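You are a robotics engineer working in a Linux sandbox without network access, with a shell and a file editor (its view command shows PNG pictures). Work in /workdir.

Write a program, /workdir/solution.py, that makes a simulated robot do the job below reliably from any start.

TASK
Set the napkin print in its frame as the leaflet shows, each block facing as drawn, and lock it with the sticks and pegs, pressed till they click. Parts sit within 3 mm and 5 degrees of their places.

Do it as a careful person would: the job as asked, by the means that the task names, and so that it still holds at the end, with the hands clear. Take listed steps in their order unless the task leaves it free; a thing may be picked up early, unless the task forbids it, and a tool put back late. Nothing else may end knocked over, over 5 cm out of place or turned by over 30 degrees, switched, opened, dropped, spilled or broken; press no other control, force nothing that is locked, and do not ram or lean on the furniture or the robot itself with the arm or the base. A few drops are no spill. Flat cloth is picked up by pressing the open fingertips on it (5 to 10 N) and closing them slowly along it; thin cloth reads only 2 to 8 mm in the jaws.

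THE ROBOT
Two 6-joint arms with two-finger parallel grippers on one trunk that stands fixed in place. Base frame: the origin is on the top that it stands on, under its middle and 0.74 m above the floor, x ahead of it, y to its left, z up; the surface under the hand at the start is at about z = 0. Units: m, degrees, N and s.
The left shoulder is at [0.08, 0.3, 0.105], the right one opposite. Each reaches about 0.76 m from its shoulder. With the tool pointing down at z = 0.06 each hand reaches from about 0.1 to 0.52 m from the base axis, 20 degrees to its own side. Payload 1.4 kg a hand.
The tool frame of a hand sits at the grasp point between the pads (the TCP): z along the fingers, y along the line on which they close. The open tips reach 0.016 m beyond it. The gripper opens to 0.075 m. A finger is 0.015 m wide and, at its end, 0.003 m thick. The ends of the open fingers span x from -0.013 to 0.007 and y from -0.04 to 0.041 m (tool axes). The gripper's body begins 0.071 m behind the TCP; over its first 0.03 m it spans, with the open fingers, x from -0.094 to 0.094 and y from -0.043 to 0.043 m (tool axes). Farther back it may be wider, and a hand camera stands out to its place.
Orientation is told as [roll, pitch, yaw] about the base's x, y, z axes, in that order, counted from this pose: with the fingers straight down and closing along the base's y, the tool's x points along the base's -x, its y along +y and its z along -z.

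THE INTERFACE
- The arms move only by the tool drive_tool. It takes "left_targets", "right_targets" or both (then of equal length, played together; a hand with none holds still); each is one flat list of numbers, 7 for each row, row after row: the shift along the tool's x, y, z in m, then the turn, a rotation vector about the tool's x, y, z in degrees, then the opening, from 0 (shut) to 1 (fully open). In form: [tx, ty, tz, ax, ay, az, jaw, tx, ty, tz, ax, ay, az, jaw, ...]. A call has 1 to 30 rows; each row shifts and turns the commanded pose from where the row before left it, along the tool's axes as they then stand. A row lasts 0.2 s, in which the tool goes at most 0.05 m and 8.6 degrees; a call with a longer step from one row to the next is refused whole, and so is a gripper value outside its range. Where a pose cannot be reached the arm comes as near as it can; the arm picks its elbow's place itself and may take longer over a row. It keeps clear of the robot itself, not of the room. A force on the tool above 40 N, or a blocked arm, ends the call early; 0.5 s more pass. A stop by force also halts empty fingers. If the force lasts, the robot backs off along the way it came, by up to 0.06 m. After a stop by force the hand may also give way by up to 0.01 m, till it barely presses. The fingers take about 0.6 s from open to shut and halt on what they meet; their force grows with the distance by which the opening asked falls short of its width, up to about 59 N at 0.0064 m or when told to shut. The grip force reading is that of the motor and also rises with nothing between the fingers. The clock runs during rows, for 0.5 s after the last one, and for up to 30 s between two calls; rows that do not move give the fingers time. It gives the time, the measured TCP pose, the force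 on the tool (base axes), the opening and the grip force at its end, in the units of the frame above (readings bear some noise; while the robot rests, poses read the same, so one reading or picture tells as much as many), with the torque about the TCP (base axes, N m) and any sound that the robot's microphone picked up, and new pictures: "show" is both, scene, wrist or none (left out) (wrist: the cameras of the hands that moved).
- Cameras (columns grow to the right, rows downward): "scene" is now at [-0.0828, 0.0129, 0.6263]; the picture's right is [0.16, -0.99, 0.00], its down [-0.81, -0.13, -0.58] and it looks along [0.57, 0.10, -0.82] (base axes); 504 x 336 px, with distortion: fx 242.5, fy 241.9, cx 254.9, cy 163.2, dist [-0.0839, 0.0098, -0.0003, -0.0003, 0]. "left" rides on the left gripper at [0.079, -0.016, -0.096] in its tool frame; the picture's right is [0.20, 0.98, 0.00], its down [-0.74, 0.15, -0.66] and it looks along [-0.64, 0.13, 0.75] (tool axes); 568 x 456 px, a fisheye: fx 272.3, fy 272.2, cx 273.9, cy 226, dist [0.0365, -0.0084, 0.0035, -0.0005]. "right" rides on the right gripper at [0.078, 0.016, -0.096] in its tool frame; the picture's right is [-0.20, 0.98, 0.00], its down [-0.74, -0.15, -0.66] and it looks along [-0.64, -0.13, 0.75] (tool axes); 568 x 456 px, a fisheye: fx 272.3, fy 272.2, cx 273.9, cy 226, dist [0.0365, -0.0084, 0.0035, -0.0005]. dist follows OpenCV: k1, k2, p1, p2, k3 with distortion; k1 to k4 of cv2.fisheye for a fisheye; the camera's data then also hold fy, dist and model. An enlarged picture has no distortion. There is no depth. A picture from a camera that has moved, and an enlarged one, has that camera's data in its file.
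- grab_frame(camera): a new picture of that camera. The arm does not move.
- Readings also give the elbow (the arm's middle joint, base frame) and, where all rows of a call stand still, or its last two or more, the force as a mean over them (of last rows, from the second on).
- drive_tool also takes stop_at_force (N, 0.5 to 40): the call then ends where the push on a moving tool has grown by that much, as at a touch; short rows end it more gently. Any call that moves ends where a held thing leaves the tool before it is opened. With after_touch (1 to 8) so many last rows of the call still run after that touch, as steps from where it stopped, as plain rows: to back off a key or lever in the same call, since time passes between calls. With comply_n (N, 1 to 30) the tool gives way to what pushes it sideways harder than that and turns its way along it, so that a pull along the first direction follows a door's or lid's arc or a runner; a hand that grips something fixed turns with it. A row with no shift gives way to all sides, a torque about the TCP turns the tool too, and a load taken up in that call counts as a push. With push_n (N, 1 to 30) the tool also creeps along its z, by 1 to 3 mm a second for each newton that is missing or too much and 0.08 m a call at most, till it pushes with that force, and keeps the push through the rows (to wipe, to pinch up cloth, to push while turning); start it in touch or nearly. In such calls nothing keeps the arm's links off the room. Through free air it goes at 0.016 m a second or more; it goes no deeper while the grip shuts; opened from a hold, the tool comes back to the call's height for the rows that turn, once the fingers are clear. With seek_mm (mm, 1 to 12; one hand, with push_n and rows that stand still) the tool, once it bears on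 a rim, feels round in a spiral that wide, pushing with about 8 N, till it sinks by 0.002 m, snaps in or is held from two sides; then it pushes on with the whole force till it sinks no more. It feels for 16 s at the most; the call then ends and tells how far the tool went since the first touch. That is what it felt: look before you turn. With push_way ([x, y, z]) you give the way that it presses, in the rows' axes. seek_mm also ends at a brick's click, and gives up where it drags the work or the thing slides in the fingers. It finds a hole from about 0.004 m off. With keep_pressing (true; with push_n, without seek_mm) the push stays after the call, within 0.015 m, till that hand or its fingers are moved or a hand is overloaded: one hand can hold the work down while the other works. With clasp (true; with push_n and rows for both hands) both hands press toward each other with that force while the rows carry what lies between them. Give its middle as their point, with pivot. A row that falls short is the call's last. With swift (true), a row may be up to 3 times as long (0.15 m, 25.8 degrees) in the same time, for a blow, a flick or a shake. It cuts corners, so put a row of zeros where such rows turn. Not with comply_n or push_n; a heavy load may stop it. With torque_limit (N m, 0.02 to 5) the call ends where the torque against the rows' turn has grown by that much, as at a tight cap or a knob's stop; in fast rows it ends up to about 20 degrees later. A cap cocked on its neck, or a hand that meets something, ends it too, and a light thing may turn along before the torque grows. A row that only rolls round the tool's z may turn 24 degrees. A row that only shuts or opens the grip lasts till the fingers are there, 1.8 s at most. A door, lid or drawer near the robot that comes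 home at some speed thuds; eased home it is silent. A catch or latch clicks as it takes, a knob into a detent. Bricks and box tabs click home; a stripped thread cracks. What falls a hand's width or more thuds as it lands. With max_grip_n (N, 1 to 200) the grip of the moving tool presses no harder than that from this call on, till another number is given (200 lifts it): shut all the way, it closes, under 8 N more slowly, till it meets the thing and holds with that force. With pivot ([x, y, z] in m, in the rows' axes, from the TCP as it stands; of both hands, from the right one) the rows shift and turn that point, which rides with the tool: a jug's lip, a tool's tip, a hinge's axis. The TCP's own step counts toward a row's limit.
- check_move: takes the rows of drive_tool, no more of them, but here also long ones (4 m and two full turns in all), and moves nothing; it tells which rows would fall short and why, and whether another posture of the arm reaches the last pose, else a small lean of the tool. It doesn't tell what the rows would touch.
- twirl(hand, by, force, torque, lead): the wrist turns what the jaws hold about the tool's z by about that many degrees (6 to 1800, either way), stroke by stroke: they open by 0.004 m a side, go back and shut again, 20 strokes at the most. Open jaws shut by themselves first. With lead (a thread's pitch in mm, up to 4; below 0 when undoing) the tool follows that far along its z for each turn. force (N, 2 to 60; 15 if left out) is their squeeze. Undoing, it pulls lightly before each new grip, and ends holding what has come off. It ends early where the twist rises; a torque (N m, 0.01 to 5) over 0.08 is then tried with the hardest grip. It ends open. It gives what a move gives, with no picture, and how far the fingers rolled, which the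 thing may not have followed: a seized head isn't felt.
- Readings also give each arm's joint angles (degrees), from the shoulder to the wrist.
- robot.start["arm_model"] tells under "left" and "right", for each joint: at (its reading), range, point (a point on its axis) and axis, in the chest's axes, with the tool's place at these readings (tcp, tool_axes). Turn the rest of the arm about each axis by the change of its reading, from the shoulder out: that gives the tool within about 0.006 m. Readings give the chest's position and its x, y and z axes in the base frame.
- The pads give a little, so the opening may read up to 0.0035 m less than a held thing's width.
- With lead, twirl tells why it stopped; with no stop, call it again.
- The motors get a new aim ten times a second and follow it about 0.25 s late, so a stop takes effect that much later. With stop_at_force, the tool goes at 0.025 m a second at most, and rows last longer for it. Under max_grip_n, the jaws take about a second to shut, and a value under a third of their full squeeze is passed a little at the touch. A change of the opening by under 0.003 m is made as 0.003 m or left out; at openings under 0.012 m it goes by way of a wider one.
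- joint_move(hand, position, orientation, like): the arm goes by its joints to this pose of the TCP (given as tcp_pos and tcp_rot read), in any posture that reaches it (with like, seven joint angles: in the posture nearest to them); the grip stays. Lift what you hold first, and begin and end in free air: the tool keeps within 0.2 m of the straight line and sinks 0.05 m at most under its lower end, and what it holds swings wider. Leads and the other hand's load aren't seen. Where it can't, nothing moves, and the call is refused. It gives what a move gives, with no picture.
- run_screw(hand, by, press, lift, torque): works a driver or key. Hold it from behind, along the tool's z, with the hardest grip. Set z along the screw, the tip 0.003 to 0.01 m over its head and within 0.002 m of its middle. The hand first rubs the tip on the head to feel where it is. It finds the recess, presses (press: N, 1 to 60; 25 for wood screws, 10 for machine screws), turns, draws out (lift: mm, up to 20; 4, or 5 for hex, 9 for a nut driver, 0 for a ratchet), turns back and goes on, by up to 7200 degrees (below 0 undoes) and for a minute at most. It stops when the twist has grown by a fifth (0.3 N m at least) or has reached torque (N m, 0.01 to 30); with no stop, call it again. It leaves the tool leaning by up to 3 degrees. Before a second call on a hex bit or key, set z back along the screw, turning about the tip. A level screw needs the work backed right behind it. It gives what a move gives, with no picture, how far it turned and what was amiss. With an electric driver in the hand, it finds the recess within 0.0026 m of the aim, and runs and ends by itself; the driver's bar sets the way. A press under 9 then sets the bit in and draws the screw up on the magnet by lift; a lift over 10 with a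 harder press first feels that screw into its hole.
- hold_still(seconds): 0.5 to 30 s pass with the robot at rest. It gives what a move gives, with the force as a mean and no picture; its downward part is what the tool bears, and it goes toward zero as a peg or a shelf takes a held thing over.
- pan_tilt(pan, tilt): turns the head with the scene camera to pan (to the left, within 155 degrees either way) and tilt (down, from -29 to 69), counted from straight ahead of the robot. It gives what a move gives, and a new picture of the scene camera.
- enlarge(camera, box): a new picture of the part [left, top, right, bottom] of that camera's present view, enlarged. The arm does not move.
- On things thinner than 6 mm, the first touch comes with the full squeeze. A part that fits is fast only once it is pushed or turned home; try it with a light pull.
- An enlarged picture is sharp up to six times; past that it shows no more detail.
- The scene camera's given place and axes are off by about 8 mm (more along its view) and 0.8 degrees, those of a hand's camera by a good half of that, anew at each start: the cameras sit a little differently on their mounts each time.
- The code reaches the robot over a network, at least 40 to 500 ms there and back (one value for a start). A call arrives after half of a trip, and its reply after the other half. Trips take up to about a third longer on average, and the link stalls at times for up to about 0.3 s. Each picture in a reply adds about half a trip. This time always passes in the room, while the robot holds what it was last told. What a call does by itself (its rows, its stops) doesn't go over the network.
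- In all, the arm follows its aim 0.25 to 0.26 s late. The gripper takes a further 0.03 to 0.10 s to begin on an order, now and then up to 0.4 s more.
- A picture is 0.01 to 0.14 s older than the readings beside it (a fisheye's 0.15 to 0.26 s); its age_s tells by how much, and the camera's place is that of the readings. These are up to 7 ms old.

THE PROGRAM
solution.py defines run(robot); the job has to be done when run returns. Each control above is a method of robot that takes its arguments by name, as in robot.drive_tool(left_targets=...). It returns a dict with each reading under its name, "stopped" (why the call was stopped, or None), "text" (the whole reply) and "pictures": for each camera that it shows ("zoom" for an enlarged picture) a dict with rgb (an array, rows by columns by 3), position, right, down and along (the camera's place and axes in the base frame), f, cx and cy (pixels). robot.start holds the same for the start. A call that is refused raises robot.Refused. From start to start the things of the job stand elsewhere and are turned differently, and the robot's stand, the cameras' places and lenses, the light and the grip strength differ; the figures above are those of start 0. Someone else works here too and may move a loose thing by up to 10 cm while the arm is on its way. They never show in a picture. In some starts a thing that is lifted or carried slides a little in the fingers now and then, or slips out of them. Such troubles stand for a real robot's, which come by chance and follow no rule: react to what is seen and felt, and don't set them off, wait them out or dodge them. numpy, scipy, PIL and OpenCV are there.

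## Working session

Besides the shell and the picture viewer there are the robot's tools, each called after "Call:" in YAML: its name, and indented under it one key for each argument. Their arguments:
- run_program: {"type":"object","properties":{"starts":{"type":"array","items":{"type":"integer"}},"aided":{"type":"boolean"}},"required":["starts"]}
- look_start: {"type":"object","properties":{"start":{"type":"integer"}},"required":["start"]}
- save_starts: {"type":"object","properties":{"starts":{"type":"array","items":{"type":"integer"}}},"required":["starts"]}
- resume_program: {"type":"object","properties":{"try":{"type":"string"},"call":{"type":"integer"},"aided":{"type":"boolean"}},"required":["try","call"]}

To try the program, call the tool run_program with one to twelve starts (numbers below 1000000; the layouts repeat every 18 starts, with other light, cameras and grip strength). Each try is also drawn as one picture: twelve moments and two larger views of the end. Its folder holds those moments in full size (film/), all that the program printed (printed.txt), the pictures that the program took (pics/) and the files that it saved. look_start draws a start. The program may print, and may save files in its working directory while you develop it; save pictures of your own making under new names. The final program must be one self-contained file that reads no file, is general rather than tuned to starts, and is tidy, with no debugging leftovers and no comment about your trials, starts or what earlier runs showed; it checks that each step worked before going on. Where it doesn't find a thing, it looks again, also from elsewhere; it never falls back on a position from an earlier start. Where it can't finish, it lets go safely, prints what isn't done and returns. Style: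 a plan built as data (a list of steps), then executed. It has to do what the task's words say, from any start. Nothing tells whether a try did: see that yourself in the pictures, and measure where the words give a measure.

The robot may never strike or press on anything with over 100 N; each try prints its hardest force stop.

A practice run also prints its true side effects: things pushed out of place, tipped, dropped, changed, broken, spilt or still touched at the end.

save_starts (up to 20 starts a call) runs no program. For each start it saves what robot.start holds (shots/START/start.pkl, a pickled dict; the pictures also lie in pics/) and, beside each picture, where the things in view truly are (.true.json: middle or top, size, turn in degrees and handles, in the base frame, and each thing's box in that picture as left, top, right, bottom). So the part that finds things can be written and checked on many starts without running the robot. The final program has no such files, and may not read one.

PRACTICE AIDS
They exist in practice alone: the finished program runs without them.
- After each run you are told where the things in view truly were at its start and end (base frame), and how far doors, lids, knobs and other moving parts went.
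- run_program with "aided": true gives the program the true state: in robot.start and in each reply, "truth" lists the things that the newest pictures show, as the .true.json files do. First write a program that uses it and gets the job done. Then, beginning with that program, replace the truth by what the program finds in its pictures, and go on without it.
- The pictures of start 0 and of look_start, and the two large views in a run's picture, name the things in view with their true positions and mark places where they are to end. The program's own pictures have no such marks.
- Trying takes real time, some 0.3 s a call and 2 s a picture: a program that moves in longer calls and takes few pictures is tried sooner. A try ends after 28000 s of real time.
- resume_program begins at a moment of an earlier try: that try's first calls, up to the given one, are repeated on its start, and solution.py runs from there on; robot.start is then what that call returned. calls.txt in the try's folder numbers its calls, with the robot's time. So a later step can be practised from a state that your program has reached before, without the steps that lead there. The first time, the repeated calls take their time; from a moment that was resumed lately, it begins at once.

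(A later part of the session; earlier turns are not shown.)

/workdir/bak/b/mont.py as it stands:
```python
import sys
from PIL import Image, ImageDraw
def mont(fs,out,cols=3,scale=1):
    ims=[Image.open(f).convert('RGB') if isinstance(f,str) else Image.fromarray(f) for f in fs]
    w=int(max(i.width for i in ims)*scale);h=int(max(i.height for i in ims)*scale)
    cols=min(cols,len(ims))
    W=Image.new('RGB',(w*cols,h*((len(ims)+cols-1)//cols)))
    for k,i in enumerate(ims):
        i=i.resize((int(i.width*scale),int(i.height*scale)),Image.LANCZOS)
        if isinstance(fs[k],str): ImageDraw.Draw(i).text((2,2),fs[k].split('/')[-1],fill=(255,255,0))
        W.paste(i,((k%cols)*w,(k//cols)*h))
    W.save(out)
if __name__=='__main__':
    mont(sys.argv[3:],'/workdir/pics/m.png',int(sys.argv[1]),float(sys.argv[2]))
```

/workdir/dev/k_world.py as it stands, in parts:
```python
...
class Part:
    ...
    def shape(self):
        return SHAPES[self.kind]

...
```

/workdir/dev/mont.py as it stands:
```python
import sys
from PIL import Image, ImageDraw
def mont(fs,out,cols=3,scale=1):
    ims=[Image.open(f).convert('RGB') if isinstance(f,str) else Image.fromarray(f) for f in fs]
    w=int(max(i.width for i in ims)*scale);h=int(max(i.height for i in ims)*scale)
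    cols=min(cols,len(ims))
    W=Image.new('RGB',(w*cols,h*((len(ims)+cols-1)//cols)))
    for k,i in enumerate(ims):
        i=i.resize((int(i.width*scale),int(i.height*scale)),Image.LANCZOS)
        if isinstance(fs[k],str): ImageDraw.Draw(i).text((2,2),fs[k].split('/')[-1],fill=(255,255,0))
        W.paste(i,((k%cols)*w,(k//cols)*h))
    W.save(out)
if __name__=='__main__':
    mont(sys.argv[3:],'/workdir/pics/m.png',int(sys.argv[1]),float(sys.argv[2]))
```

Call:
run_program:
  starts: [252,253,254,255,256,257,258,259,260]

```text
start 252: the program ran to its end; ended at 1224 s after 677 calls; force stops 0; side effects: none; picture: runs/043_start252/film.png
truly, at the start (base frame, m): corner block middle [0.203, 0.23, 0.021], turned -169.0 degrees; corner block middle [0.235, 0.28, 0.021], turned -90.0 degrees; corner block middle [0.294, 0.399, 0.021], turned -79.0 degrees; corner block middle [0.267, -0.129, 0.021], turned 76.0 degrees; long border block middle [0.43, 0.232, 0.021], turned 97.0 degrees; long border block middle [0.309, 0.296, 0.021], turned 103.0 degrees; short border block middle [0.244, -0.08, 0.021], turned -157.0 degrees; short border block middle [0.326, 0.215, 0.021], turned 23.0 degrees; flower block middle [0.309, -0.34, 0.021], turned -45.0 degrees; long locking stick middle [0.41, 0.05, 0.018], turned -90.0 degrees; short locking stick middle [0.437, -0.186, 0.018], turned -150.0 degrees; taper peg middle [0.42, -0.334, 0.017], turned 149.0 degrees; taper peg middle [0.445, -0.081, 0.017], turned -103.0 degrees; printing parts board middle [0.325, 0.05, 0.011], turned -90.0 degrees; printing frame middle [0.29, 0.05, 0.019], turned -90.0 degrees; dress form middle [0.61, 0.52, 0.03], turned 80.0 degrees
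truly, at the end (base frame, m): corner block middle [0.268, 0.004, 0.03], turned 90.0 degrees; corner block middle [0.268, 0.124, 0.03], turned 0.0 degrees; corner block middle [0.34, 0.124, 0.03], turned -90.0 degrees; corner block middle [0.34, 0.004, 0.03], turned 180.0 degrees; long border block middle [0.268, 0.064, 0.03], turned 90.0 degrees; long border block middle [0.34, 0.064, 0.03], turned -90.0 degrees; short border block middle [0.304, 0.124, 0.03], turned 0.0 degrees; short border block middle [0.304, 0.004, 0.03], turned 180.0 degrees; flower block middle [0.304, 0.064, 0.03], turned -90.0 degrees; long locking stick middle [0.25, 0.051, 0.032], turned -91.0 degrees; short locking stick middle [0.302, -0.013, 0.027], turned 180.0 degrees; taper peg middle [0.42, -0.334, 0.017], turned 149.0 degrees; taper peg middle [0.445, -0.081, 0.017], turned -103.0 degrees
Trying again: the long stick is not in its place.
Trying again: the grip on the long stick reads 0.0 mm.
Trying again: the long stick does not go down between the walls.
Trying again: no hand can get there to take the long stick.
Trying again: no hand can get there to take the long stick.
Trying again: no hand can get there to take the long stick.
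Trying again: no hand can get there to take the long stick.
Trying again: no hand can get there to take the long stick.
Stopping, as too many attempts have failed.
Not done: long stick, near peg, right peg.
calls 677 cpu 152

start 253: the program ran to its end; ended at 1708 s after 821 calls; force stops 0; side effects: none; picture: runs/043_start253/film.png
truly, at the start (base frame, m): corner block middle [0.17, 0.019, 0.012], turned 111.0 degrees; corner block middle [0.315, 0.311, 0.021], turned 134.0 degrees; corner block middle [0.439, 0.219, 0.021], turned -52.0 degrees; corner block middle [0.276, 0.246, 0.021], turned -78.0 degrees; long border block middle [0.423, 0.296, 0.021], turned 149.0 degrees; long border block middle [0.333, 0.455, 0.021], turned 42.0 degrees; short border block middle [0.304, -0.063, 0.021], turned -23.0 degrees; short border block middle [0.365, -0.101, 0.021], turned -119.0 degrees; flower block middle [0.215, -0.268, 0.021], turned 6.0 degrees; long locking stick middle [0.437, 0.012, 0.018], turned 124.0 degrees; short locking stick middle [0.474, -0.267, 0.016], turned -143.0 degrees; taper peg middle [0.369, -0.297, 0.016], turned -90.0 degrees; taper peg middle [0.275, -0.17, 0.017], turned -19.0 degrees; printing parts board middle [0.325, 0.1, 0.011], turned -90.0 degrees; printing frame middle [0.29, 0.1, 0.019], turned -90.0 degrees; printing leaflet middle [0.641, 0.05, 0.133], turned -85.0 degrees
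truly, at the end (base frame, m): corner block middle [0.268, 0.055, 0.03], turned 90.0 degrees; corner block middle [0.269, 0.174, 0.03], turned 0.0 degrees; corner block middle [0.34, 0.174, 0.03], turned -90.0 degrees; corner block middle [0.34, 0.055, 0.03], turned -180.0 degrees; long border block middle [0.269, 0.114, 0.03], turned 90.0 degrees; long border block middle [0.34, 0.114, 0.03], turned -90.0 degrees; short border block middle [0.304, 0.174, 0.03], turned 0.0 degrees; short border block middle [0.304, 0.055, 0.03], turned -180.0 degrees; flower block middle [0.304, 0.114, 0.03], turned -90.0 degrees; long locking stick middle [0.251, 0.1, 0.027], turned 90.0 degrees; short locking stick middle [0.304, 0.038, 0.027], turned -180.0 degrees; taper peg middle [0.304, 0.026, 0.035], turned -85.0 degrees; taper peg middle [0.239, 0.113, 0.035], turned -72.0 degrees
The print is set and locked.
calls 821 cpu 108

start 254: the program ran to its end; ended at 1450 s after 781 calls; force stops 0; side effects: none; picture: runs/043_start254/film.png
truly, at the start (base frame, m): corner block middle [0.172, 0.145, 0.015], turned 115.0 degrees; corner block middle [0.166, 0.256, 0.012], turned 29.0 degrees; corner block middle [0.243, 0.398, 0.021], turned 7.0 degrees; corner block middle [0.33, 0.207, 0.021], turned -63.0 degrees; long border block middle [0.399, 0.233, 0.021], turned 116.0 degrees; long border block middle [0.308, 0.285, 0.021], turned -54.0 degrees; short border block middle [0.276, -0.131, 0.021], turned -155.0 degrees; short border block middle [0.33, -0.115, 0.021], turned -90.0 degrees; flower block middle [0.428, -0.162, 0.021], turned 73.0 degrees; long locking stick middle [0.494, 0.049, 0.005], turned -94.0 degrees; short locking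 stick middle [0.303, -0.244, 0.018], turned 158.0 degrees; taper peg middle [0.223, -0.191, 0.017], turned -142.0 degrees; taper peg middle [0.346, -0.168, 0.017], turned -160.0 degrees; printing parts board middle [0.325, 0.05, 0.011], turned -90.0 degrees; printing frame middle [0.29, 0.05, 0.019], turned -90.0 degrees; printing leaflet middle [0.629, -0.025, 0.133], turned -84.0 degrees
truly, at the end (base frame, m): corner block middle [0.268, 0.123, 0.03], turned 0.0 degrees; corner block middle [0.268, 0.004, 0.03], turned 90.0 degrees; corner block middle [0.34, 0.123, 0.03], turned -90.0 degrees; corner block middle [0.339, 0.004, 0.03], turned -180.0 degrees; long border block middle [0.268, 0.064, 0.03], turned 90.0 degrees; long border block middle [0.34, 0.064, 0.03], turned -90.0 degrees; short border block middle [0.304, 0.123, 0.03], turned 0.0 degrees; short border block middle [0.304, 0.004, 0.03], turned 180.0 degrees; flower block middle [0.304, 0.064, 0.03], turned -90.0 degrees; long locking stick middle [0.251, 0.05, 0.027], turned -90.0 degrees; short locking stick middle [0.304, -0.013, 0.027], turned 180.0 degrees; taper peg middle [0.238, 0.063, 0.035], turned -57.0 degrees; taper peg middle [0.303, -0.026, 0.035], turned -71.0 degrees
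Trying again: the corner is not where it was.
Trying again: something is in the way of the right hand.
Trying again: something is in the way of the right hand.
The print is set and locked.
calls 781 cpu 135

start 255: the program ran to its end; ended at 1405 s after 721 calls; force stops 0; side effects: none; picture: runs/043_start255/film.png
truly, at the start (base frame, m): corner block middle [0.183, 0.165, 0.018], turned -41.0 degrees; corner block middle [0.485, 0.3, 0.012], turned 52.0 degrees; corner block middle [0.262, 0.36, 0.021], turned 87.0 degrees; corner block middle [0.284, 0.237, 0.021], turned -109.0 degrees; long border block middle [0.363, 0.26, 0.021], turned 117.0 degrees; long border block middle [0.233, 0.456, 0.021], turned 5.0 degrees; short border block middle [0.245, -0.065, 0.021], turned 0.0 degrees; short border block middle [0.354, -0.044, 0.021], turned -166.0 degrees; flower block middle [0.261, -0.22, 0.021], turned 61.0 degrees; long locking stick middle [0.419, 0.033, 0.018], turned -92.0 degrees; short locking stick middle [0.319, -0.317, 0.005], turned -10.0 degrees; taper peg middle [0.465, -0.213, 0.013], turned -33.0 degrees; taper peg middle [0.422, -0.345, 0.008], turned -58.0 degrees; printing parts board middle [0.325, 0.1, 0.011], turned -90.0 degrees; printing frame middle [0.29, 0.1, 0.019], turned -90.0 degrees; printing leaflet middle [0.627, 0.044, 0.133], turned -80.0 degrees
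truly, at the end (base frame, m): corner block middle [0.268, 0.174, 0.03], turned 0.0 degrees; corner block middle [0.268, 0.054, 0.03], turned 90.0 degrees; corner block middle [0.339, 0.054, 0.03], turned -180.0 degrees; corner block middle [0.34, 0.174, 0.03], turned -90.0 degrees; long border block middle [0.268, 0.114, 0.03], turned 90.0 degrees; long border block middle [0.34, 0.114, 0.03], turned -90.0 degrees; short border block middle [0.304, 0.174, 0.03], turned 0.0 degrees; short border block middle [0.304, 0.054, 0.03], turned -180.0 degrees; flower block middle [0.304, 0.114, 0.03], turned -90.0 degrees; long locking stick middle [0.251, 0.1, 0.027], turned -90.0 degrees; short locking stick middle [0.304, 0.037, 0.027], turned 0.0 degrees; taper peg middle [0.238, 0.113, 0.035], turned -79.0 degrees; taper peg middle [0.303, 0.025, 0.035], turned -90.0 degrees
The print is set and locked.
calls 721 cpu 100

start 256: the program ran to its end; ended at 1232 s after 567 calls; force stops 0; side effects: none; picture: runs/043_start256/film.png
truly, at the start (base frame, m): corner block middle [0.175, 0.088, 0.015], turned -101.0 degrees; corner block middle [0.246, 0.463, 0.021], turned 128.0 degrees; corner block middle [0.175, 0.332, 0.016], turned 126.0 degrees; corner block middle [0.415, 0.24, 0.021], turned -101.0 degrees; long border block middle [0.359, 0.273, 0.021], turned -75.0 degrees; long border block middle [0.342, 0.434, 0.021], turned 58.0 degrees; short border block middle [0.268, -0.038, 0.021], turned 92.0 degrees; short border block middle [0.362, -0.074, 0.021], turned 175.0 degrees; flower block middle [0.235, -0.113, 0.021], turned 4.0 degrees; long locking stick middle [0.44, 0.037, 0.018], turned 79.0 degrees; short locking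 stick middle [0.308, -0.312, 0.016], turned -59.0 degrees; taper peg middle [0.32, -0.167, 0.017], turned -70.0 degrees; taper peg middle [0.319, -0.219, 0.017], turned -161.0 degrees; printing parts board middle [0.325, 0.1, 0.011], turned -90.0 degrees; printing frame middle [0.29, 0.1, 0.019], turned -90.0 degrees; printing leaflet middle [0.608, 0.065, 0.133], turned -86.0 degrees
truly, at the end (base frame, m): corner block middle [0.34, 0.054, 0.03], turned -180.0 degrees; corner block middle [0.268, 0.173, 0.03], turned 0.0 degrees; corner block middle [0.268, 0.054, 0.03], turned 90.0 degrees; corner block middle [0.34, 0.174, 0.03], turned -90.0 degrees; long border block middle [0.34, 0.114, 0.03], turned -90.0 degrees; long border block middle [0.268, 0.114, 0.03], turned 90.0 degrees; short border block middle [0.304, 0.174, 0.03], turned 0.0 degrees; short border block middle [0.304, 0.054, 0.03], turned -180.0 degrees; flower block middle [0.304, 0.114, 0.03], turned -90.0 degrees; long locking stick middle [0.251, 0.1, 0.027], turned -90.0 degrees; short locking stick middle [0.304, 0.037, 0.027], turned 0.0 degrees; taper peg middle [0.303, 0.024, 0.035], turned -31.0 degrees; taper peg middle [0.239, 0.113, 0.035], turned 53.0 degrees
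The print is set and locked.
calls 567 cpu 89

start 257: the program ran to its end; ended at 1371 s after 643 calls; force stops 0; side effects: none; picture: runs/043_start257/film.png
truly, at the start (base frame, m): corner block middle [0.084, 0.044, 0.012], turned -58.0 degrees; corner block middle [0.248, 0.36, 0.021], turned -24.0 degrees; corner block middle [0.27, 0.452, 0.021], turned -137.0 degrees; corner block middle [0.305, 0.228, 0.021], turned -19.0 degrees; long border block middle [0.386, 0.262, 0.021], turned -1.0 degrees; long border block middle [0.335, 0.375, 0.021], turned 122.0 degrees; short border block middle [0.262, -0.038, 0.021], turned 58.0 degrees; short border block middle [0.386, -0.048, 0.021], turned 162.0 degrees; flower block middle [0.295, -0.203, 0.021], turned -90.0 degrees; long locking stick middle [0.41, 0.1, 0.018], turned -90.0 degrees; short locking stick middle [0.398, -0.143, 0.018], turned -5.0 degrees; taper peg middle [0.467, -0.035, 0.013], turned -12.0 degrees; taper peg middle [0.391, -0.334, 0.008], turned -179.0 degrees; printing parts board middle [0.325, 0.1, 0.011], turned -90.0 degrees; printing frame middle [0.29, 0.1, 0.019], turned -90.0 degrees; printing leaflet middle [0.643, 0.042, 0.133], turned -86.0 degrees
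truly, at the end (base frame, m): corner block middle [0.268, 0.054, 0.03], turned 90.0 degrees; corner block middle [0.339, 0.054, 0.03], turned 180.0 degrees; corner block middle [0.339, 0.174, 0.03], turned -90.0 degrees; corner block middle [0.268, 0.174, 0.03], turned 0.0 degrees; long border block middle [0.268, 0.114, 0.03], turned 90.0 degrees; long border block middle [0.339, 0.114, 0.03], turned -90.0 degrees; short border block middle [0.304, 0.174, 0.03], turned 0.0 degrees; short border block middle [0.304, 0.054, 0.03], turned 180.0 degrees; flower block middle [0.304, 0.114, 0.03], turned -90.0 degrees; long locking stick middle [0.251, 0.1, 0.027], turned -90.0 degrees; short locking stick middle [0.304, 0.037, 0.027], turned 0.0 degrees; taper peg middle [0.238, 0.113, 0.035], turned 19.0 degrees; taper peg middle [0.303, 0.024, 0.035], turned 81.0 degrees
The print is set and locked.
calls 643 cpu 79

start 258: the program ran to its end; ended at 99 s after 51 calls; force stops 0; side effects: none; picture: runs/043_start258/film.png
truly, at the start (base frame, m): corner block middle [0.094, 0.015, 0.012], turned -77.0 degrees; corner block middle [0.294, 0.328, 0.021], turned 142.0 degrees; corner block middle [0.304, 0.44, 0.021], turned 154.0 degrees; corner block middle [0.242, 0.289, 0.021], turned -69.0 degrees; long border block middle [0.354, 0.265, 0.021], turned -90.0 degrees; long border block middle [0.222, 0.483, 0.021], turned 159.0 degrees; short border block middle [0.219, -0.085, 0.021], turned 92.0 degrees; short border block middle [0.331, -0.1, 0.021], turned -176.0 degrees; flower block middle [0.205, -0.223, 0.021], turned -35.0 degrees; long locking stick middle [0.405, 0.007, 0.018], turned -76.0 degrees; short locking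 stick middle [0.428, -0.246, 0.016], turned -178.0 degrees; taper peg middle [0.404, -0.137, 0.017], turned -35.0 degrees; taper peg middle [0.386, -0.2, 0.017], turned 76.0 degrees; printing parts board middle [0.275, 0.1, 0.011], turned -90.0 degrees; printing leaflet middle [0.593, 0.109, 0.133], turned -102.0 degrees; printing frame middle [0.24, 0.1, 0.019], turned -90.0 degrees
truly, at the end (base frame, m): corner block middle [0.094, 0.015, 0.012], turned -77.0 degrees; corner block middle [0.294, 0.328, 0.021], turned 142.0 degrees; corner block middle [0.304, 0.44, 0.021], turned 154.0 degrees; corner block middle [0.242, 0.289, 0.021], turned -69.0 degrees; long border block middle [0.354, 0.265, 0.021], turned -90.0 degrees; long border block middle [0.222, 0.483, 0.021], turned 159.0 degrees; short border block middle [0.219, -0.085, 0.021], turned 92.0 degrees; short border block middle [0.331, -0.1, 0.021], turned -176.0 degrees; flower block middle [0.205, -0.223, 0.021], turned -35.0 degrees; long locking stick middle [0.405, 0.007, 0.018], turned -76.0 degrees; short locking stick middle [0.428, -0.246, 0.016], turned -178.0 degrees; taper peg middle [0.404, -0.137, 0.017], turned -35.0 degrees; taper peg middle [0.386, -0.2, 0.017], turned 76.0 degrees
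Stopping, as it found no way there; nothing moved.
Not done: far left corner, far border, far right corner, left border, flower, right border, near left corner, near border, near right corner, short stick, long stick, near peg, right peg.
calls 51 cpu 48

start 259: the program ran to its end; ended at 1506 s after 810 calls; force stops 0; side effects: none; picture: runs/043_start259/film.png
truly, at the start (base frame, m): corner block middle [0.161, 0.168, 0.012], turned -111.0 degrees; corner block middle [0.484, 0.22, 0.012], turned -120.0 degrees; corner block middle [0.417, 0.318, 0.021], turned -69.0 degrees; corner block middle [0.27, -0.041, 0.021], turned -2.0 degrees; long border block middle [0.316, 0.287, 0.021], turned -35.0 degrees; long border block middle [0.286, 0.477, 0.021], turned -61.0 degrees; short border block middle [0.381, -0.096, 0.021], turned 44.0 degrees; short border block middle [0.401, -0.031, 0.021], turned -136.0 degrees; flower block middle [0.256, -0.21, 0.021], turned 84.0 degrees; long locking stick middle [0.41, 0.1, 0.018], turned -90.0 degrees; short locking stick middle [0.399, -0.34, 0.014], turned -82.0 degrees; taper peg middle [0.466, -0.215, 0.013], turned -30.0 degrees; taper peg middle [0.355, -0.247, 0.017], turned -47.0 degrees; printing parts board middle [0.325, 0.1, 0.011], turned -90.0 degrees; printing frame middle [0.29, 0.1, 0.019], turned -90.0 degrees; printing leaflet middle [0.64, 0.029, 0.133], turned -86.0 degrees
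truly, at the end (base frame, m): corner block middle [0.268, 0.054, 0.03], turned 90.0 degrees; corner block middle [0.268, 0.174, 0.03], turned 0.0 degrees; corner block middle [0.34, 0.174, 0.03], turned -90.0 degrees; corner block middle [0.34, 0.054, 0.03], turned 180.0 degrees; long border block middle [0.34, 0.114, 0.03], turned -90.0 degrees; long border block middle [0.268, 0.114, 0.03], turned 90.0 degrees; short border block middle [0.304, 0.174, 0.03], turned 0.0 degrees; short border block middle [0.304, 0.054, 0.03], turned 180.0 degrees; flower block middle [0.304, 0.114, 0.03], turned -90.0 degrees; long locking stick middle [0.251, 0.1, 0.027], turned -90.0 degrees; short locking stick middle [0.304, 0.037, 0.027], turned 0.0 degrees; taper peg middle [0.238, 0.113, 0.035], turned -124.0 degrees; taper peg middle [0.303, 0.024, 0.035], turned -49.0 degrees
The print is set and locked.
calls 810 cpu 117

start 260: the program ran to its end; ended at 1860 s after 883 calls; force stops 0; side effects: none; picture: runs/043_start260/film.png
truly, at the start (base frame, m): corner block middle [0.133, 0.166, 0.018], turned 120.0 degrees; corner block middle [0.289, 0.266, 0.021], turned -109.0 degrees; corner block middle [0.118, 0.3, 0.012], turned -123.0 degrees; corner block middle [0.229, 0.215, 0.021], turned 118.0 degrees; long border block middle [0.385, 0.216, 0.021], turned 174.0 degrees; long border block middle [0.286, 0.411, 0.021], turned 79.0 degrees; short border block middle [0.235, -0.095, 0.021], turned 33.0 degrees; short border block middle [0.374, -0.159, 0.021], turned 49.0 degrees; flower block middle [0.227, -0.194, 0.021], turned -44.0 degrees; long locking stick middle [0.397, 0.077, 0.018], turned -79.0 degrees; short locking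 stick middle [0.177, -0.315, 0.018], turned -25.0 degrees; taper peg middle [0.379, -0.232, 0.022], turned -13.0 degrees; taper peg middle [0.436, -0.281, 0.008], turned 63.0 degrees; printing parts board middle [0.275, 0.05, 0.011], turned -90.0 degrees; printing frame middle [0.24, 0.05, 0.019], turned -90.0 degrees; printing leaflet middle [0.587, 0.042, 0.133], turned -84.0 degrees
truly, at the end (base frame, m): corner block middle [0.218, 0.124, 0.03], turned 0.0 degrees; corner block middle [0.29, 0.124, 0.03], turned -90.0 degrees; corner block middle [0.218, 0.004, 0.03], turned 90.0 degrees; corner block middle [0.29, 0.004, 0.03], turned -180.0 degrees; long border block middle [0.218, 0.064, 0.03], turned 90.0 degrees; long border block middle [0.29, 0.064, 0.03], turned -90.0 degrees; short border block middle [0.254, 0.124, 0.03], turned 0.0 degrees; short border block middle [0.254, 0.004, 0.03], turned 180.0 degrees; flower block middle [0.254, 0.064, 0.03], turned -90.0 degrees; long locking stick middle [0.201, 0.05, 0.027], turned -90.0 degrees; short locking stick middle [0.254, -0.013, 0.027], turned -180.0 degrees; taper peg middle [0.189, 0.063, 0.035], turned -6.0 degrees; taper peg middle [0.253, -0.026, 0.035], turned -34.0 degrees
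Trying again: something is in the way of the right hand.
Trying again: something is in the way of the left hand.
Trying again: something is in the way of the left hand.
The print is set and locked.
calls 883 cpu 162
```

```bash
cd /workdir; cat runs/043_start258/log.txt | cut -c1-220; tail -8 runs/043_start258/calls.txt | cut -c1-400
```

```text
    anchor left 2 [-0.2  0.6 -0.9 -0.2  0.3 -0. ] -> [ 0.1  0.7 -0.8  0.   0.   0.1]
    anchor right 4 [-0.9  0.2 -1.1  0.2  0.2 -0.1] -> [-0.2 -0.5 -0.3  0.1  0.2  0. ]
SURVEY 17 missing {} placed 0 v001
      lag [0.6 0.3]
  fingers 0.8
      lag [0.6 0.1]
      glance l 25 0.63 [ 7.   2.5  1.3  3.2  0.6 -1.2]
      lag [1.7 0.3]
      glance l 28 0.6 [ 0.2 -2.7  0.6  0.  -0.2  0.1]
      lag [2.6 0.5]
      glance l 31 0.67 [ 3.3  1.2 -0.8  0.5 -0.1  0.4]
      NEW 32 left hand out of reach, approached as far as the arm can row 14 (row 14: the arm would meet the robot's body; short by 0.002 m and 6.0 degrees)
      lag [ 6.2 12.5]
      REFUSED 33 joint_move it found no way there; nothing moved
   !! anchor Refused('it found no way there; nothing moved')
   !! catch_up Refused('it found no way there; nothing moved')
    anchor left 35 [  4.8  -1.2   2.4   7.9  -0.9 -10. ] -> [ 0.8 -0.3  1.1  0.3 -0.1 -0.3]
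      lag [1.5 0.3]
SURVEY 51 missing {} placed 0 v002
43 95.8 s enlarge
44 96.2 s enlarge
45 96.6 s enlarge
46 96.9 s enlarge
47 97.3 s enlarge
48 97.8 s enlarge
49 98.2 s enlarge
50 98.6 s enlarge
```

```bash
cd /workdir; awk '/FETCH long stick/{p=1} p' runs/043_start252/log.txt | grep -v "lag\|glance" | cut -c1-200 | head -90
```

```text
FETCH long stick call 473 t 873.9 cpu 52
  pick long stick left cost 3.1 at [417.8  47.8  17.9] lean 0 0 tip 13.4 to [-47.5   0.   18.9] final
    examine long stick 0.9 [ 0.3  0.2  0.  -0.  -0.1  0.3]  v065
    examine long stick 0.84 [-0.3  0.2 -0.  -0.   0.1 -0.1]  v066
    grip 0.6 [ 0.4  0.3 -0.3 -0.2  1.1  1.4] w 9.2 v067
    grip 0.59 [-0.5 -0.4  0.3  0.4 -1.1 -1.1] w 9.2 v068
      height over -0.6 [ 0.2 -0.4]
    examine long stick 0.78 [ 1.1  1.6 -0.  -0.  -0.   0.9]  v069
    misfit long stick [-6.7  1.2 -0.   0.7]
PUSH long stick (np.int64(0),) call 503
    chose left push the long stick [238.8  62.   30.4] z [ 20.8  -0.  -97.8] y [97.8 -0.  20.8] 0.7
      bear [ 5. -0.  0.] tip off [ 3.3 -2.   0.5] force [-4.1 -1.2 -0.1]   47.4
    examine long stick 0.6 [-17.2   9.   17.6   0.2  76.4   0.7]  v070
   !! check_place Trouble('the long stick is not in its place')
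   !! push Trouble('the long stick is not in its place')
    anchor left 517 [-0.5  0.  -0.2 -0.1  0.3  0. ] -> [-0.  -0.5 -0.1 -0.2 -0.1 -0. ]
SURVEY 529 missing {} placed 10 v071
FETCH long stick call 529 t 966.4 cpu 64
  pick long stick right cost 4.6 at [255.6  47.4  31.7] lean 12 15 tip 37.9 to [-47.5   0.   18.9] final
    examine long stick 0.7 [ 1.3 -0.6  1.3 -0.4  2.6  1. ]  v072
    examine long stick 0.7 [ 0.2 -0.  -0.1  0.2  0.9  0.2]  v073
   !! pick Trouble('the grip on the long stick reads 0.0 mm')
   !! fetch Trouble('the grip on the long stick reads 0.0 mm')
    anchor right 542 [ 0.5  0.1  1.   0.1  0.1 -0.3] -> [-0.3  0.9  0.9  0.1  0.   0.1]
SURVEY 554 missing {} placed 10 v074
FETCH long stick call 554 t 1006.6 cpu 72
  pick long stick left cost 4.5 at [257.   46.7  32.9] lean 4 0 tip 39.6 to [-47.5   0.   18.9] final
    examine long stick 0.71 [0.3 1.  0.6 2.  0.1 0.3]  v075
    examine long stick 0.67 [ 0.1  0.4  0.7  1.9 -0.1  0.2]  v076
    grip 0.47 [ 0.   0.2 -0.  -0.7 -0.2 -1.1] w 8.9 v077
    grip 0.52 [-0.  -0.3  0.4 -0.9  0.1 -0.1] w 8.9 v078
      height over 4.5 [ 0.1 -1. ]
    grip 0.67 [ 0.   0.3 -0.5  0.5 -0.7 -0.2] w 8.9 v079
    grip 0.66 [ 0.  -0.5  0.9 -1.1  1.1  1.2] w 8.9 v080
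      height over 4.4 [ 0.2 -1. ]
   !! fetch Trouble('the long stick does not go down between the walls')
    anchor left 596 [-1.1  0.5  0.4 -0.  -0.1  0. ] -> [-0.   0.3  0.6 -0.1 -0.1  0.1]
SURVEY 611 missing {} placed 10 v081
FETCH long stick call 611 t 1120.4 cpu 85
  pick long stick right cost 4.9 at [256.5  48.4  36.7] lean 1 0 tip 38.5 to [-49.5   0.   18.9] final
    examine long stick 0.89 [ 0.5  5.9 -8.8 -0.2  0.9 -0.1]  v082
FETCH long stick call 618 t 1139.7 cpu 86
SWEEP long stick [257.1  54.3  27.9] call 618
   !! choose Trouble('no hand can get there to take the long stick')
   !! sweep Trouble('no hand can get there to take the long stick')
   !! fetch Trouble('no hand can get there to take the long stick')
    anchor right 620 [-1.1 -0.2 -3.4 -0.   0.   0.3] -> [ 0.1 -1.5 -0.6 -0.2  0.1 -0.1]
SURVEY 632 missing {} placed 10 v083
FETCH long stick call 632 t 1156.2 cpu 98
SWEEP long stick [257.1  54.3  27.9] call 632
   !! choose Trouble('no hand can get there to take the long stick')
   !! sweep Trouble('no hand can get there to take the long stick')
   !! fetch Trouble('no hand can get there to take the long stick')
SURVEY 641 missing {} placed 10 v084
FETCH long stick call 641 t 1156.2 cpu 108
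SWEEP long stick [257.1  54.3  27.9] call 641
   !! choose Trouble('no hand can get there to take the long stick')
   !! sweep Trouble('no hand can get there to take the long stick')
   !! fetch Trouble('no hand can get there to take the long stick')
SURVEY 650 missing {} placed 10 v085
FETCH long stick call 650 t 1156.2 cpu 120
SWEEP long stick [257.1  54.3  27.9] call 650
   !! choose Trouble('no hand can get there to take the long stick')
   !! sweep Trouble('no hand can get there to take the long stick')
   !! fetch Trouble('no hand can get there to take the long stick')
SURVEY 659 missing {} placed 10 v086
FETCH long stick call 659 t 1156.2 cpu 131
SWEEP long stick [257.1  54.3  27.9] call 659
   !! choose Trouble('no hand can get there to take the long stick')
   !! sweep Trouble('no hand can get there to take the long stick')
   !! fetch Trouble('no hand can get there to take the long stick')
SURVEY 668 missing {} placed 10 v087
FETCH long stick call 668 t 1156.2 cpu 142
SWEEP long stick [257.1  54.3  27.9] call 668
   !! choose Trouble('no hand can get there to take the long stick')
   !! sweep Trouble('no hand can get there to take the long stick')
   !! fetch Trouble('no hand can get there to take the long stick')
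SURVEY 677 missing {} placed 10 v088
```

```bash
cd /workdir; R=runs/043_start252; python dev/mont.py 3 0.55 $R/v069.jpg $R/v070.jpg $R/v072.jpg $R/v075.jpg $R/v080.jpg $R/v082.jpg
```

```text
(no output)
```

View /workdir/pics/m.png

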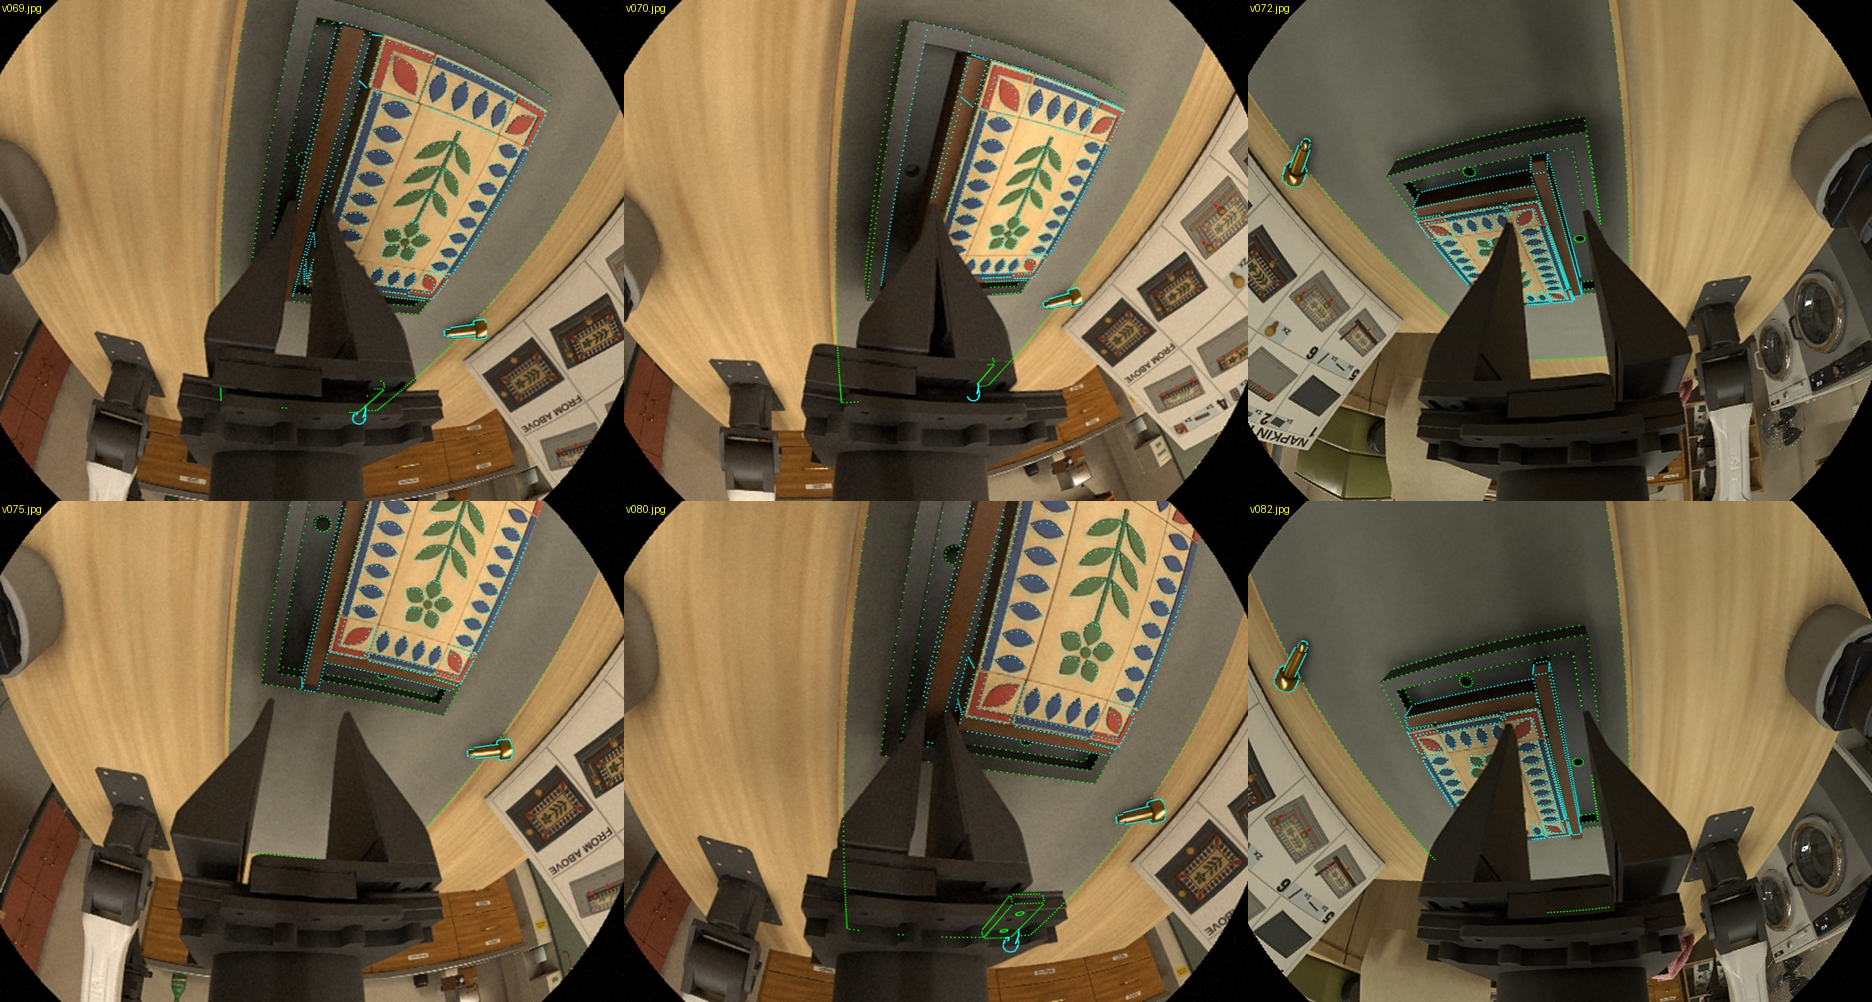

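```bash
cd /workdir; R=runs/043_start252; python - <<'E'
import cv2,numpy as np
R='/workdir/runs/043_start252/'
a=cv2.imread(R+'v069.jpg')[0:620,400:1040];b=cv2.imread(R+'v070.jpg')[0:620,400:1040];c=cv2.imread(R+'v071.jpg');print(c.shape)
h,w=c.shape[:2]
cv2.imwrite('/workdir/pics/c.png',c)
g=lambda x:(255*(x/255)**.6).astype(np.uint8)
cv2.imwrite('/workdir/pics/m.png',np.hstack([g(a),g(b),g(cv2.imread(R+'v072.jpg')[100:720,200:840])]))
E
```

```text
(619, 1819, 3)
```

View /workdir/pics/m.png

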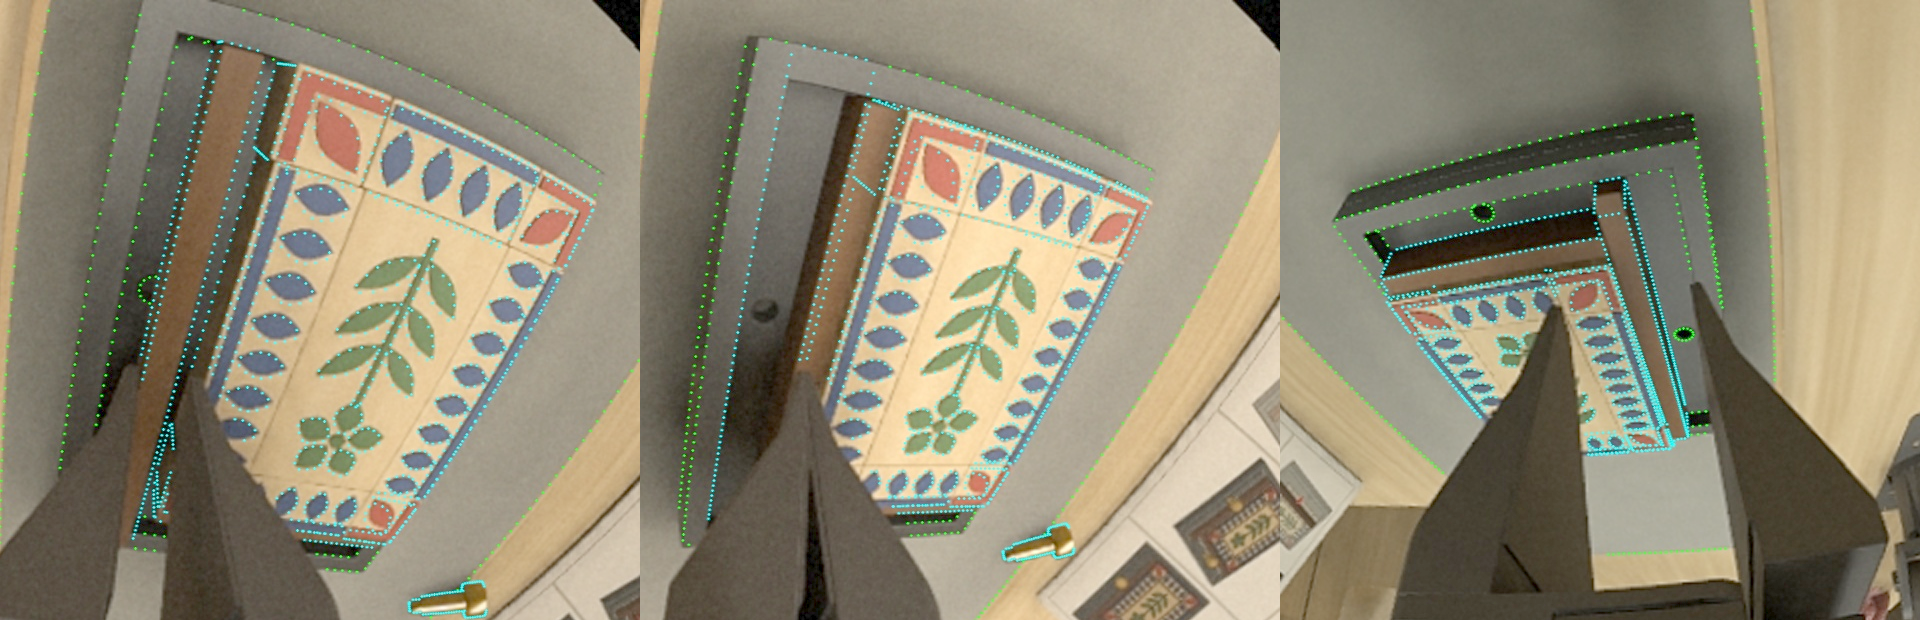

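View /workdir/pics/c.png

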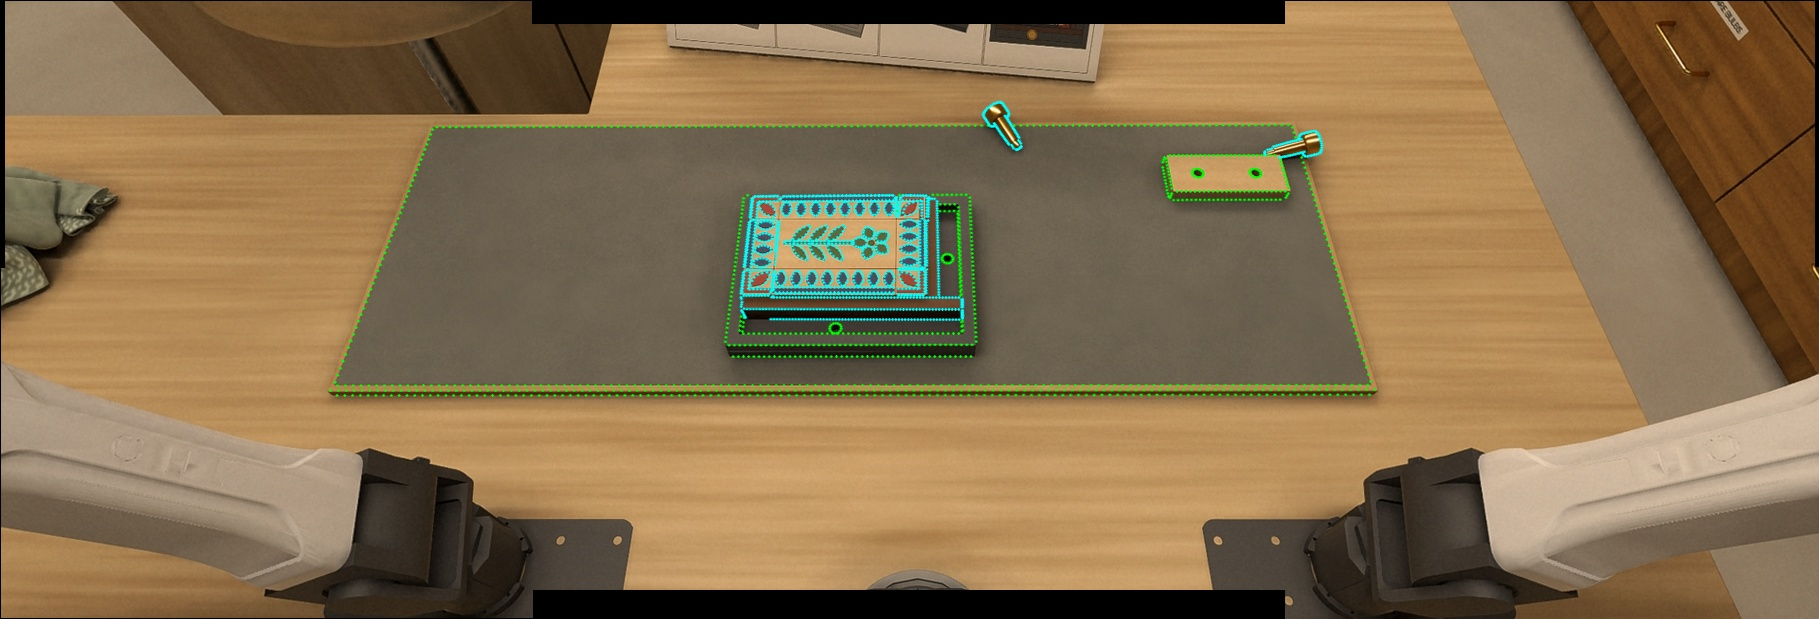

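```bash
cd /workdir; for r in 254 260; do echo == $r; grep -B9 -A1 "settle off" runs/043_start$r/log.txt | grep -v "lag\|glance" | cut -c1-230; done
```

```text
== 254
      NEW 395 right hand out of reach, approached as far as the arm can row 1 (row 1: the arm would meet the other arm; short by 0.011 m and 2.0 degrees)
      NEW 396 right hand out of reach, approached as far as the arm can row 1 (row 1: the arm would meet the other arm; short by 0.014 m and 2.0 degrees)
      NEW 397 right hand out of reach, approached as far as the arm can row 1 (row 1: the arm would meet the other arm; short by 0.014 m and 2.0 degrees)
      NEW 398 right hand out of reach, approached as far as the arm can row 1 (row 1: the arm would meet the other arm; short by 0.013 m and 2.0 degrees)
      NEW 399 right hand out of reach, approached as far as the arm can row 1 (row 1: the arm would meet the other arm; short by 0.014 m and 2.0 degrees)
      NEW 400 right hand out of reach, approached as far as the arm can row 1 (row 1: the arm would meet the other arm; short by 0.014 m and 2.0 degrees)
      NEW 401 right hand out of reach, approached as far as the arm can row 1 (row 1: the arm would meet the other arm; short by 0.017 m and 3.0 degrees)
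      NEW 402 right hand out of reach, approached as far as the arm can row 1 (row 1: the arm would meet the other arm; short by 0.016 m and 3.0 degrees)
      NEW 403 right hand out of reach, approached as far as the arm can row 1 (row 1: the arm would meet the other arm; short by 0.016 m and 3.0 degrees)
   settle off 403 [-2.3 -2.1 -4.1 -0.7 -0.  -0.1] q [ 77.6  59.4  39.7  54.7  70.2 -40.9] want [ 77.3  59.4  39.   54.8  69.9 -41.2] time: 727.9 left_tcp_pos: [-0.0035, 0.6198, 0.1276] left_tcp_rot: [3.5, -2.3, 99.4] left_force: [
   !! pick Trouble('something is in the way of the right hand')
--
      NEW 433 right hand out of reach, approached as far as the arm can row 1 (row 1: the arm would meet the other arm; short by 0.012 m and 2.0 degrees)
      NEW 434 right hand out of reach, approached as far as the arm can row 1 (row 1: the arm would meet the other arm; short by 0.014 m and 2.0 degrees)
      NEW 435 right hand out of reach, approached as far as the arm can row 1 (row 1: the arm would meet the other arm; short by 0.014 m and 2.0 degrees)
      NEW 436 right hand out of reach, approached as far as the arm can row 1 (row 1: the arm would meet the other arm; short by 0.014 m and 2.0 degrees)
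      NEW 437 right hand out of reach, approached as far as the arm can row 1 (row 1: the arm would meet the other arm; short by 0.014 m and 2.0 degrees)
      NEW 438 right hand out of reach, approached as far as the arm can row 1 (row 1: the arm would meet the other arm; short by 0.014 m and 2.0 degrees)
      NEW 439 right hand out of reach, approached as far as the arm can row 1 (row 1: the arm would meet the other arm; short by 0.014 m and 2.0 degrees)
      NEW 440 right hand out of reach, approached as far as the arm can row 1 (row 1: the arm would meet the other arm; short by 0.015 m and 3.0 degrees)
      NEW 441 right hand out of reach, approached as far as the arm can row 1 (row 1: the arm would meet the other arm; short by 0.016 m and 3.0 degrees)
   settle off 441 [-2.6 -2.3 -4.2 -0.8  0.3 -0.2] q [ 77.5  59.9  38.7  55.6  69.6 -41.8] want [ 77.3  59.8  38.1  55.6  69.5 -42.2] time: 789.8 left_tcp_pos: [-0.0043, 0.6192, 0.1273] left_tcp_rot: [3.8, -2.0, 99.4] left_force: [
   !! pick Trouble('something is in the way of the right hand')
== 260
      NEW 258 right hand out of reach, approached as far as the arm can row 1 (row 1: the arm would meet the robot's body; short by 0.012 m and 2.0 degrees)
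      NEW 259 right hand out of reach, approached as far as the arm can row 1 (row 1: the arm would meet the robot's body; short by 0.012 m and 2.0 degrees)
      NEW 260 right hand out of reach, approached as far as the arm can row 1 (row 1: the arm would meet the robot's body; short by 0.011 m and 2.0 degrees)
      NEW 261 right hand out of reach, approached as far as the arm can row 1 (row 1: the arm would meet the robot's body; short by 0.013 m and 2.0 degrees)
      NEW 262 right hand out of reach, approached as far as the arm can row 1 (row 1: the arm would meet the robot's body; short by 0.012 m and 2.0 degrees)
      NEW 263 right hand out of reach, approached as far as the arm can row 1 (row 1: the arm would meet the robot's body; short by 0.012 m and 2.0 degrees)
      NEW 264 right hand out of reach, approached as far as the arm can row 1 (row 1: the arm would meet the robot's body; short by 0.012 m and 2.0 degrees)
      NEW 265 right hand out of reach, approached as far as the arm can row 1 (row 1: the arm would meet the robot's body; short by 0.012 m and 2.0 degrees)
      NEW 266 right hand out of reach, approached as far as the arm can row 1 (row 1: the arm would meet the robot's body; short by 0.013 m and 2.0 degrees)
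   settle off 266 [ 0.  -1.8  3.1  0.1  0.2 -0.1] q [ 93.7  41.9  71.1  54.5 115.2 -34.4] want [ 93.7  42.6  70.8  54.3 115.4 -34.5] time: 522.7 left_tcp_pos: [-0.002, 0.6078, 0.1358] left_tcp_rot: [4.4, -2.0, 98.8] left_force: [-
   !! pick Trouble('something is in the way of the right hand')
--
    examine corner 0.86 [-0.3  0.9  0.   0.   0.   2.1]  v050
      NEW 410 left hand out of reach, approached as far as the arm can row 5 (row 5: the arm would meet the robot's body; short by 0.006 m and 2.0 degrees)
      NEW 411 left hand out of reach, approached as far as the arm can row 1 (row 1: the arm would meet the robot's body; short by 0.009 m and 2.0 degrees)
      NEW 412 left hand out of reach, approached as far as the arm can row 1 (row 1: the arm would meet the robot's body; short by 0.008 m and 2.0 degrees)
      NEW 413 left hand out of reach, approached as far as the arm can row 1 (row 1: the arm would meet the robot's body; short by 0.009 m and 2.0 degrees)
    examine corner 0.83 [ 0.3 -0.1  0.  -0.   0.  -0.9]  v051
      NEW 415 left hand out of reach, approached as far as the arm can row 1 (row 1: the arm would meet the robot's body; short by 0.007 m and 1.0 degrees)
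   settle off 415 [ 3.6  0.2 22.5  0.3  0.8  1.5] q [ 30.7 -17.2 142.4  68.   84.9  30.1] want [ 32.4 -16.  146.9  61.5  85.   30.3] time: 822.0 left_tcp_pos: [0.1143, 0.2251, 0.042] left_tcp_rot: [2.4, 14.0, 0.3] left_force: [1.3
   !! pick Trouble('something is in the way of the left hand')
--
      bear [ -0.  -0. -12.] tip off [-1.3  3.  -1.2] force [ 2.6 -0.5 11.1]  [-55.4  16.2  31.3] 65.9
      bear [ -0.  -0. -12.] tip off [-1.8  2.9 -1.2] force [-0.5 -1.7 11.4]  [-54.8  14.2  31.2] 65.9
      bear [ -0.  -0. -12.] tip off [-4.   3.3 -1.2] force [ 0.   0.6 10.1]  [-56.9  18.5  31.2] 65.9
      bear [ -0.  -0. -12.] tip off [-4.2  3.8 -1.1] force [-1.7  0.5  9.8]  [-53.8  17.2  31.3] 66.0
      bear [ -0.  -0. -12.] tip off [-3.5  4.4 -1. ] force [-1.2 -0.4  9.6]  [-54.2  15.7  31.4] 66.1
      bear [ -0.  -0. -12.] tip off [-3.4  4.9 -1.4] force [-1.9 -0.8  9.3]  [-54.   20.1  31. ] 65.7
      bear [ -0.  -0. -12.] tip off [-4.3  3.9 -1.3] force [0.2 0.5 9.5]  [-59.7  15.2  31.1] 65.8
      bear [ -0.  -0. -12.] tip off [-4.5  4.3 -1.5] force [ 4.3  0.8 10.8]  [-59.9  19.6  30.9] 65.6
      bear [ -0.  -0. -12.] tip off [-4.6  3.4  1.6] force [-1.7  1.1  9.9]  [-61.1  16.6  34.1] 68.7
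   settle off 758 [-4.   1.   1.   0.4  0.6  0. ] q [ 32.9  -5.  133.7  46.9  30.9 -85.7] want [ 32.6  -4.3 133.3  46.5  30.9 -86.3] time: 1604.7 left_tcp_pos: [0.194, 0.0701, 0.065] left_tcp_rot: [1.4, -59.2, -121.9] left_force: 
   !! fetch Trouble('something is in the way of the left hand')
```

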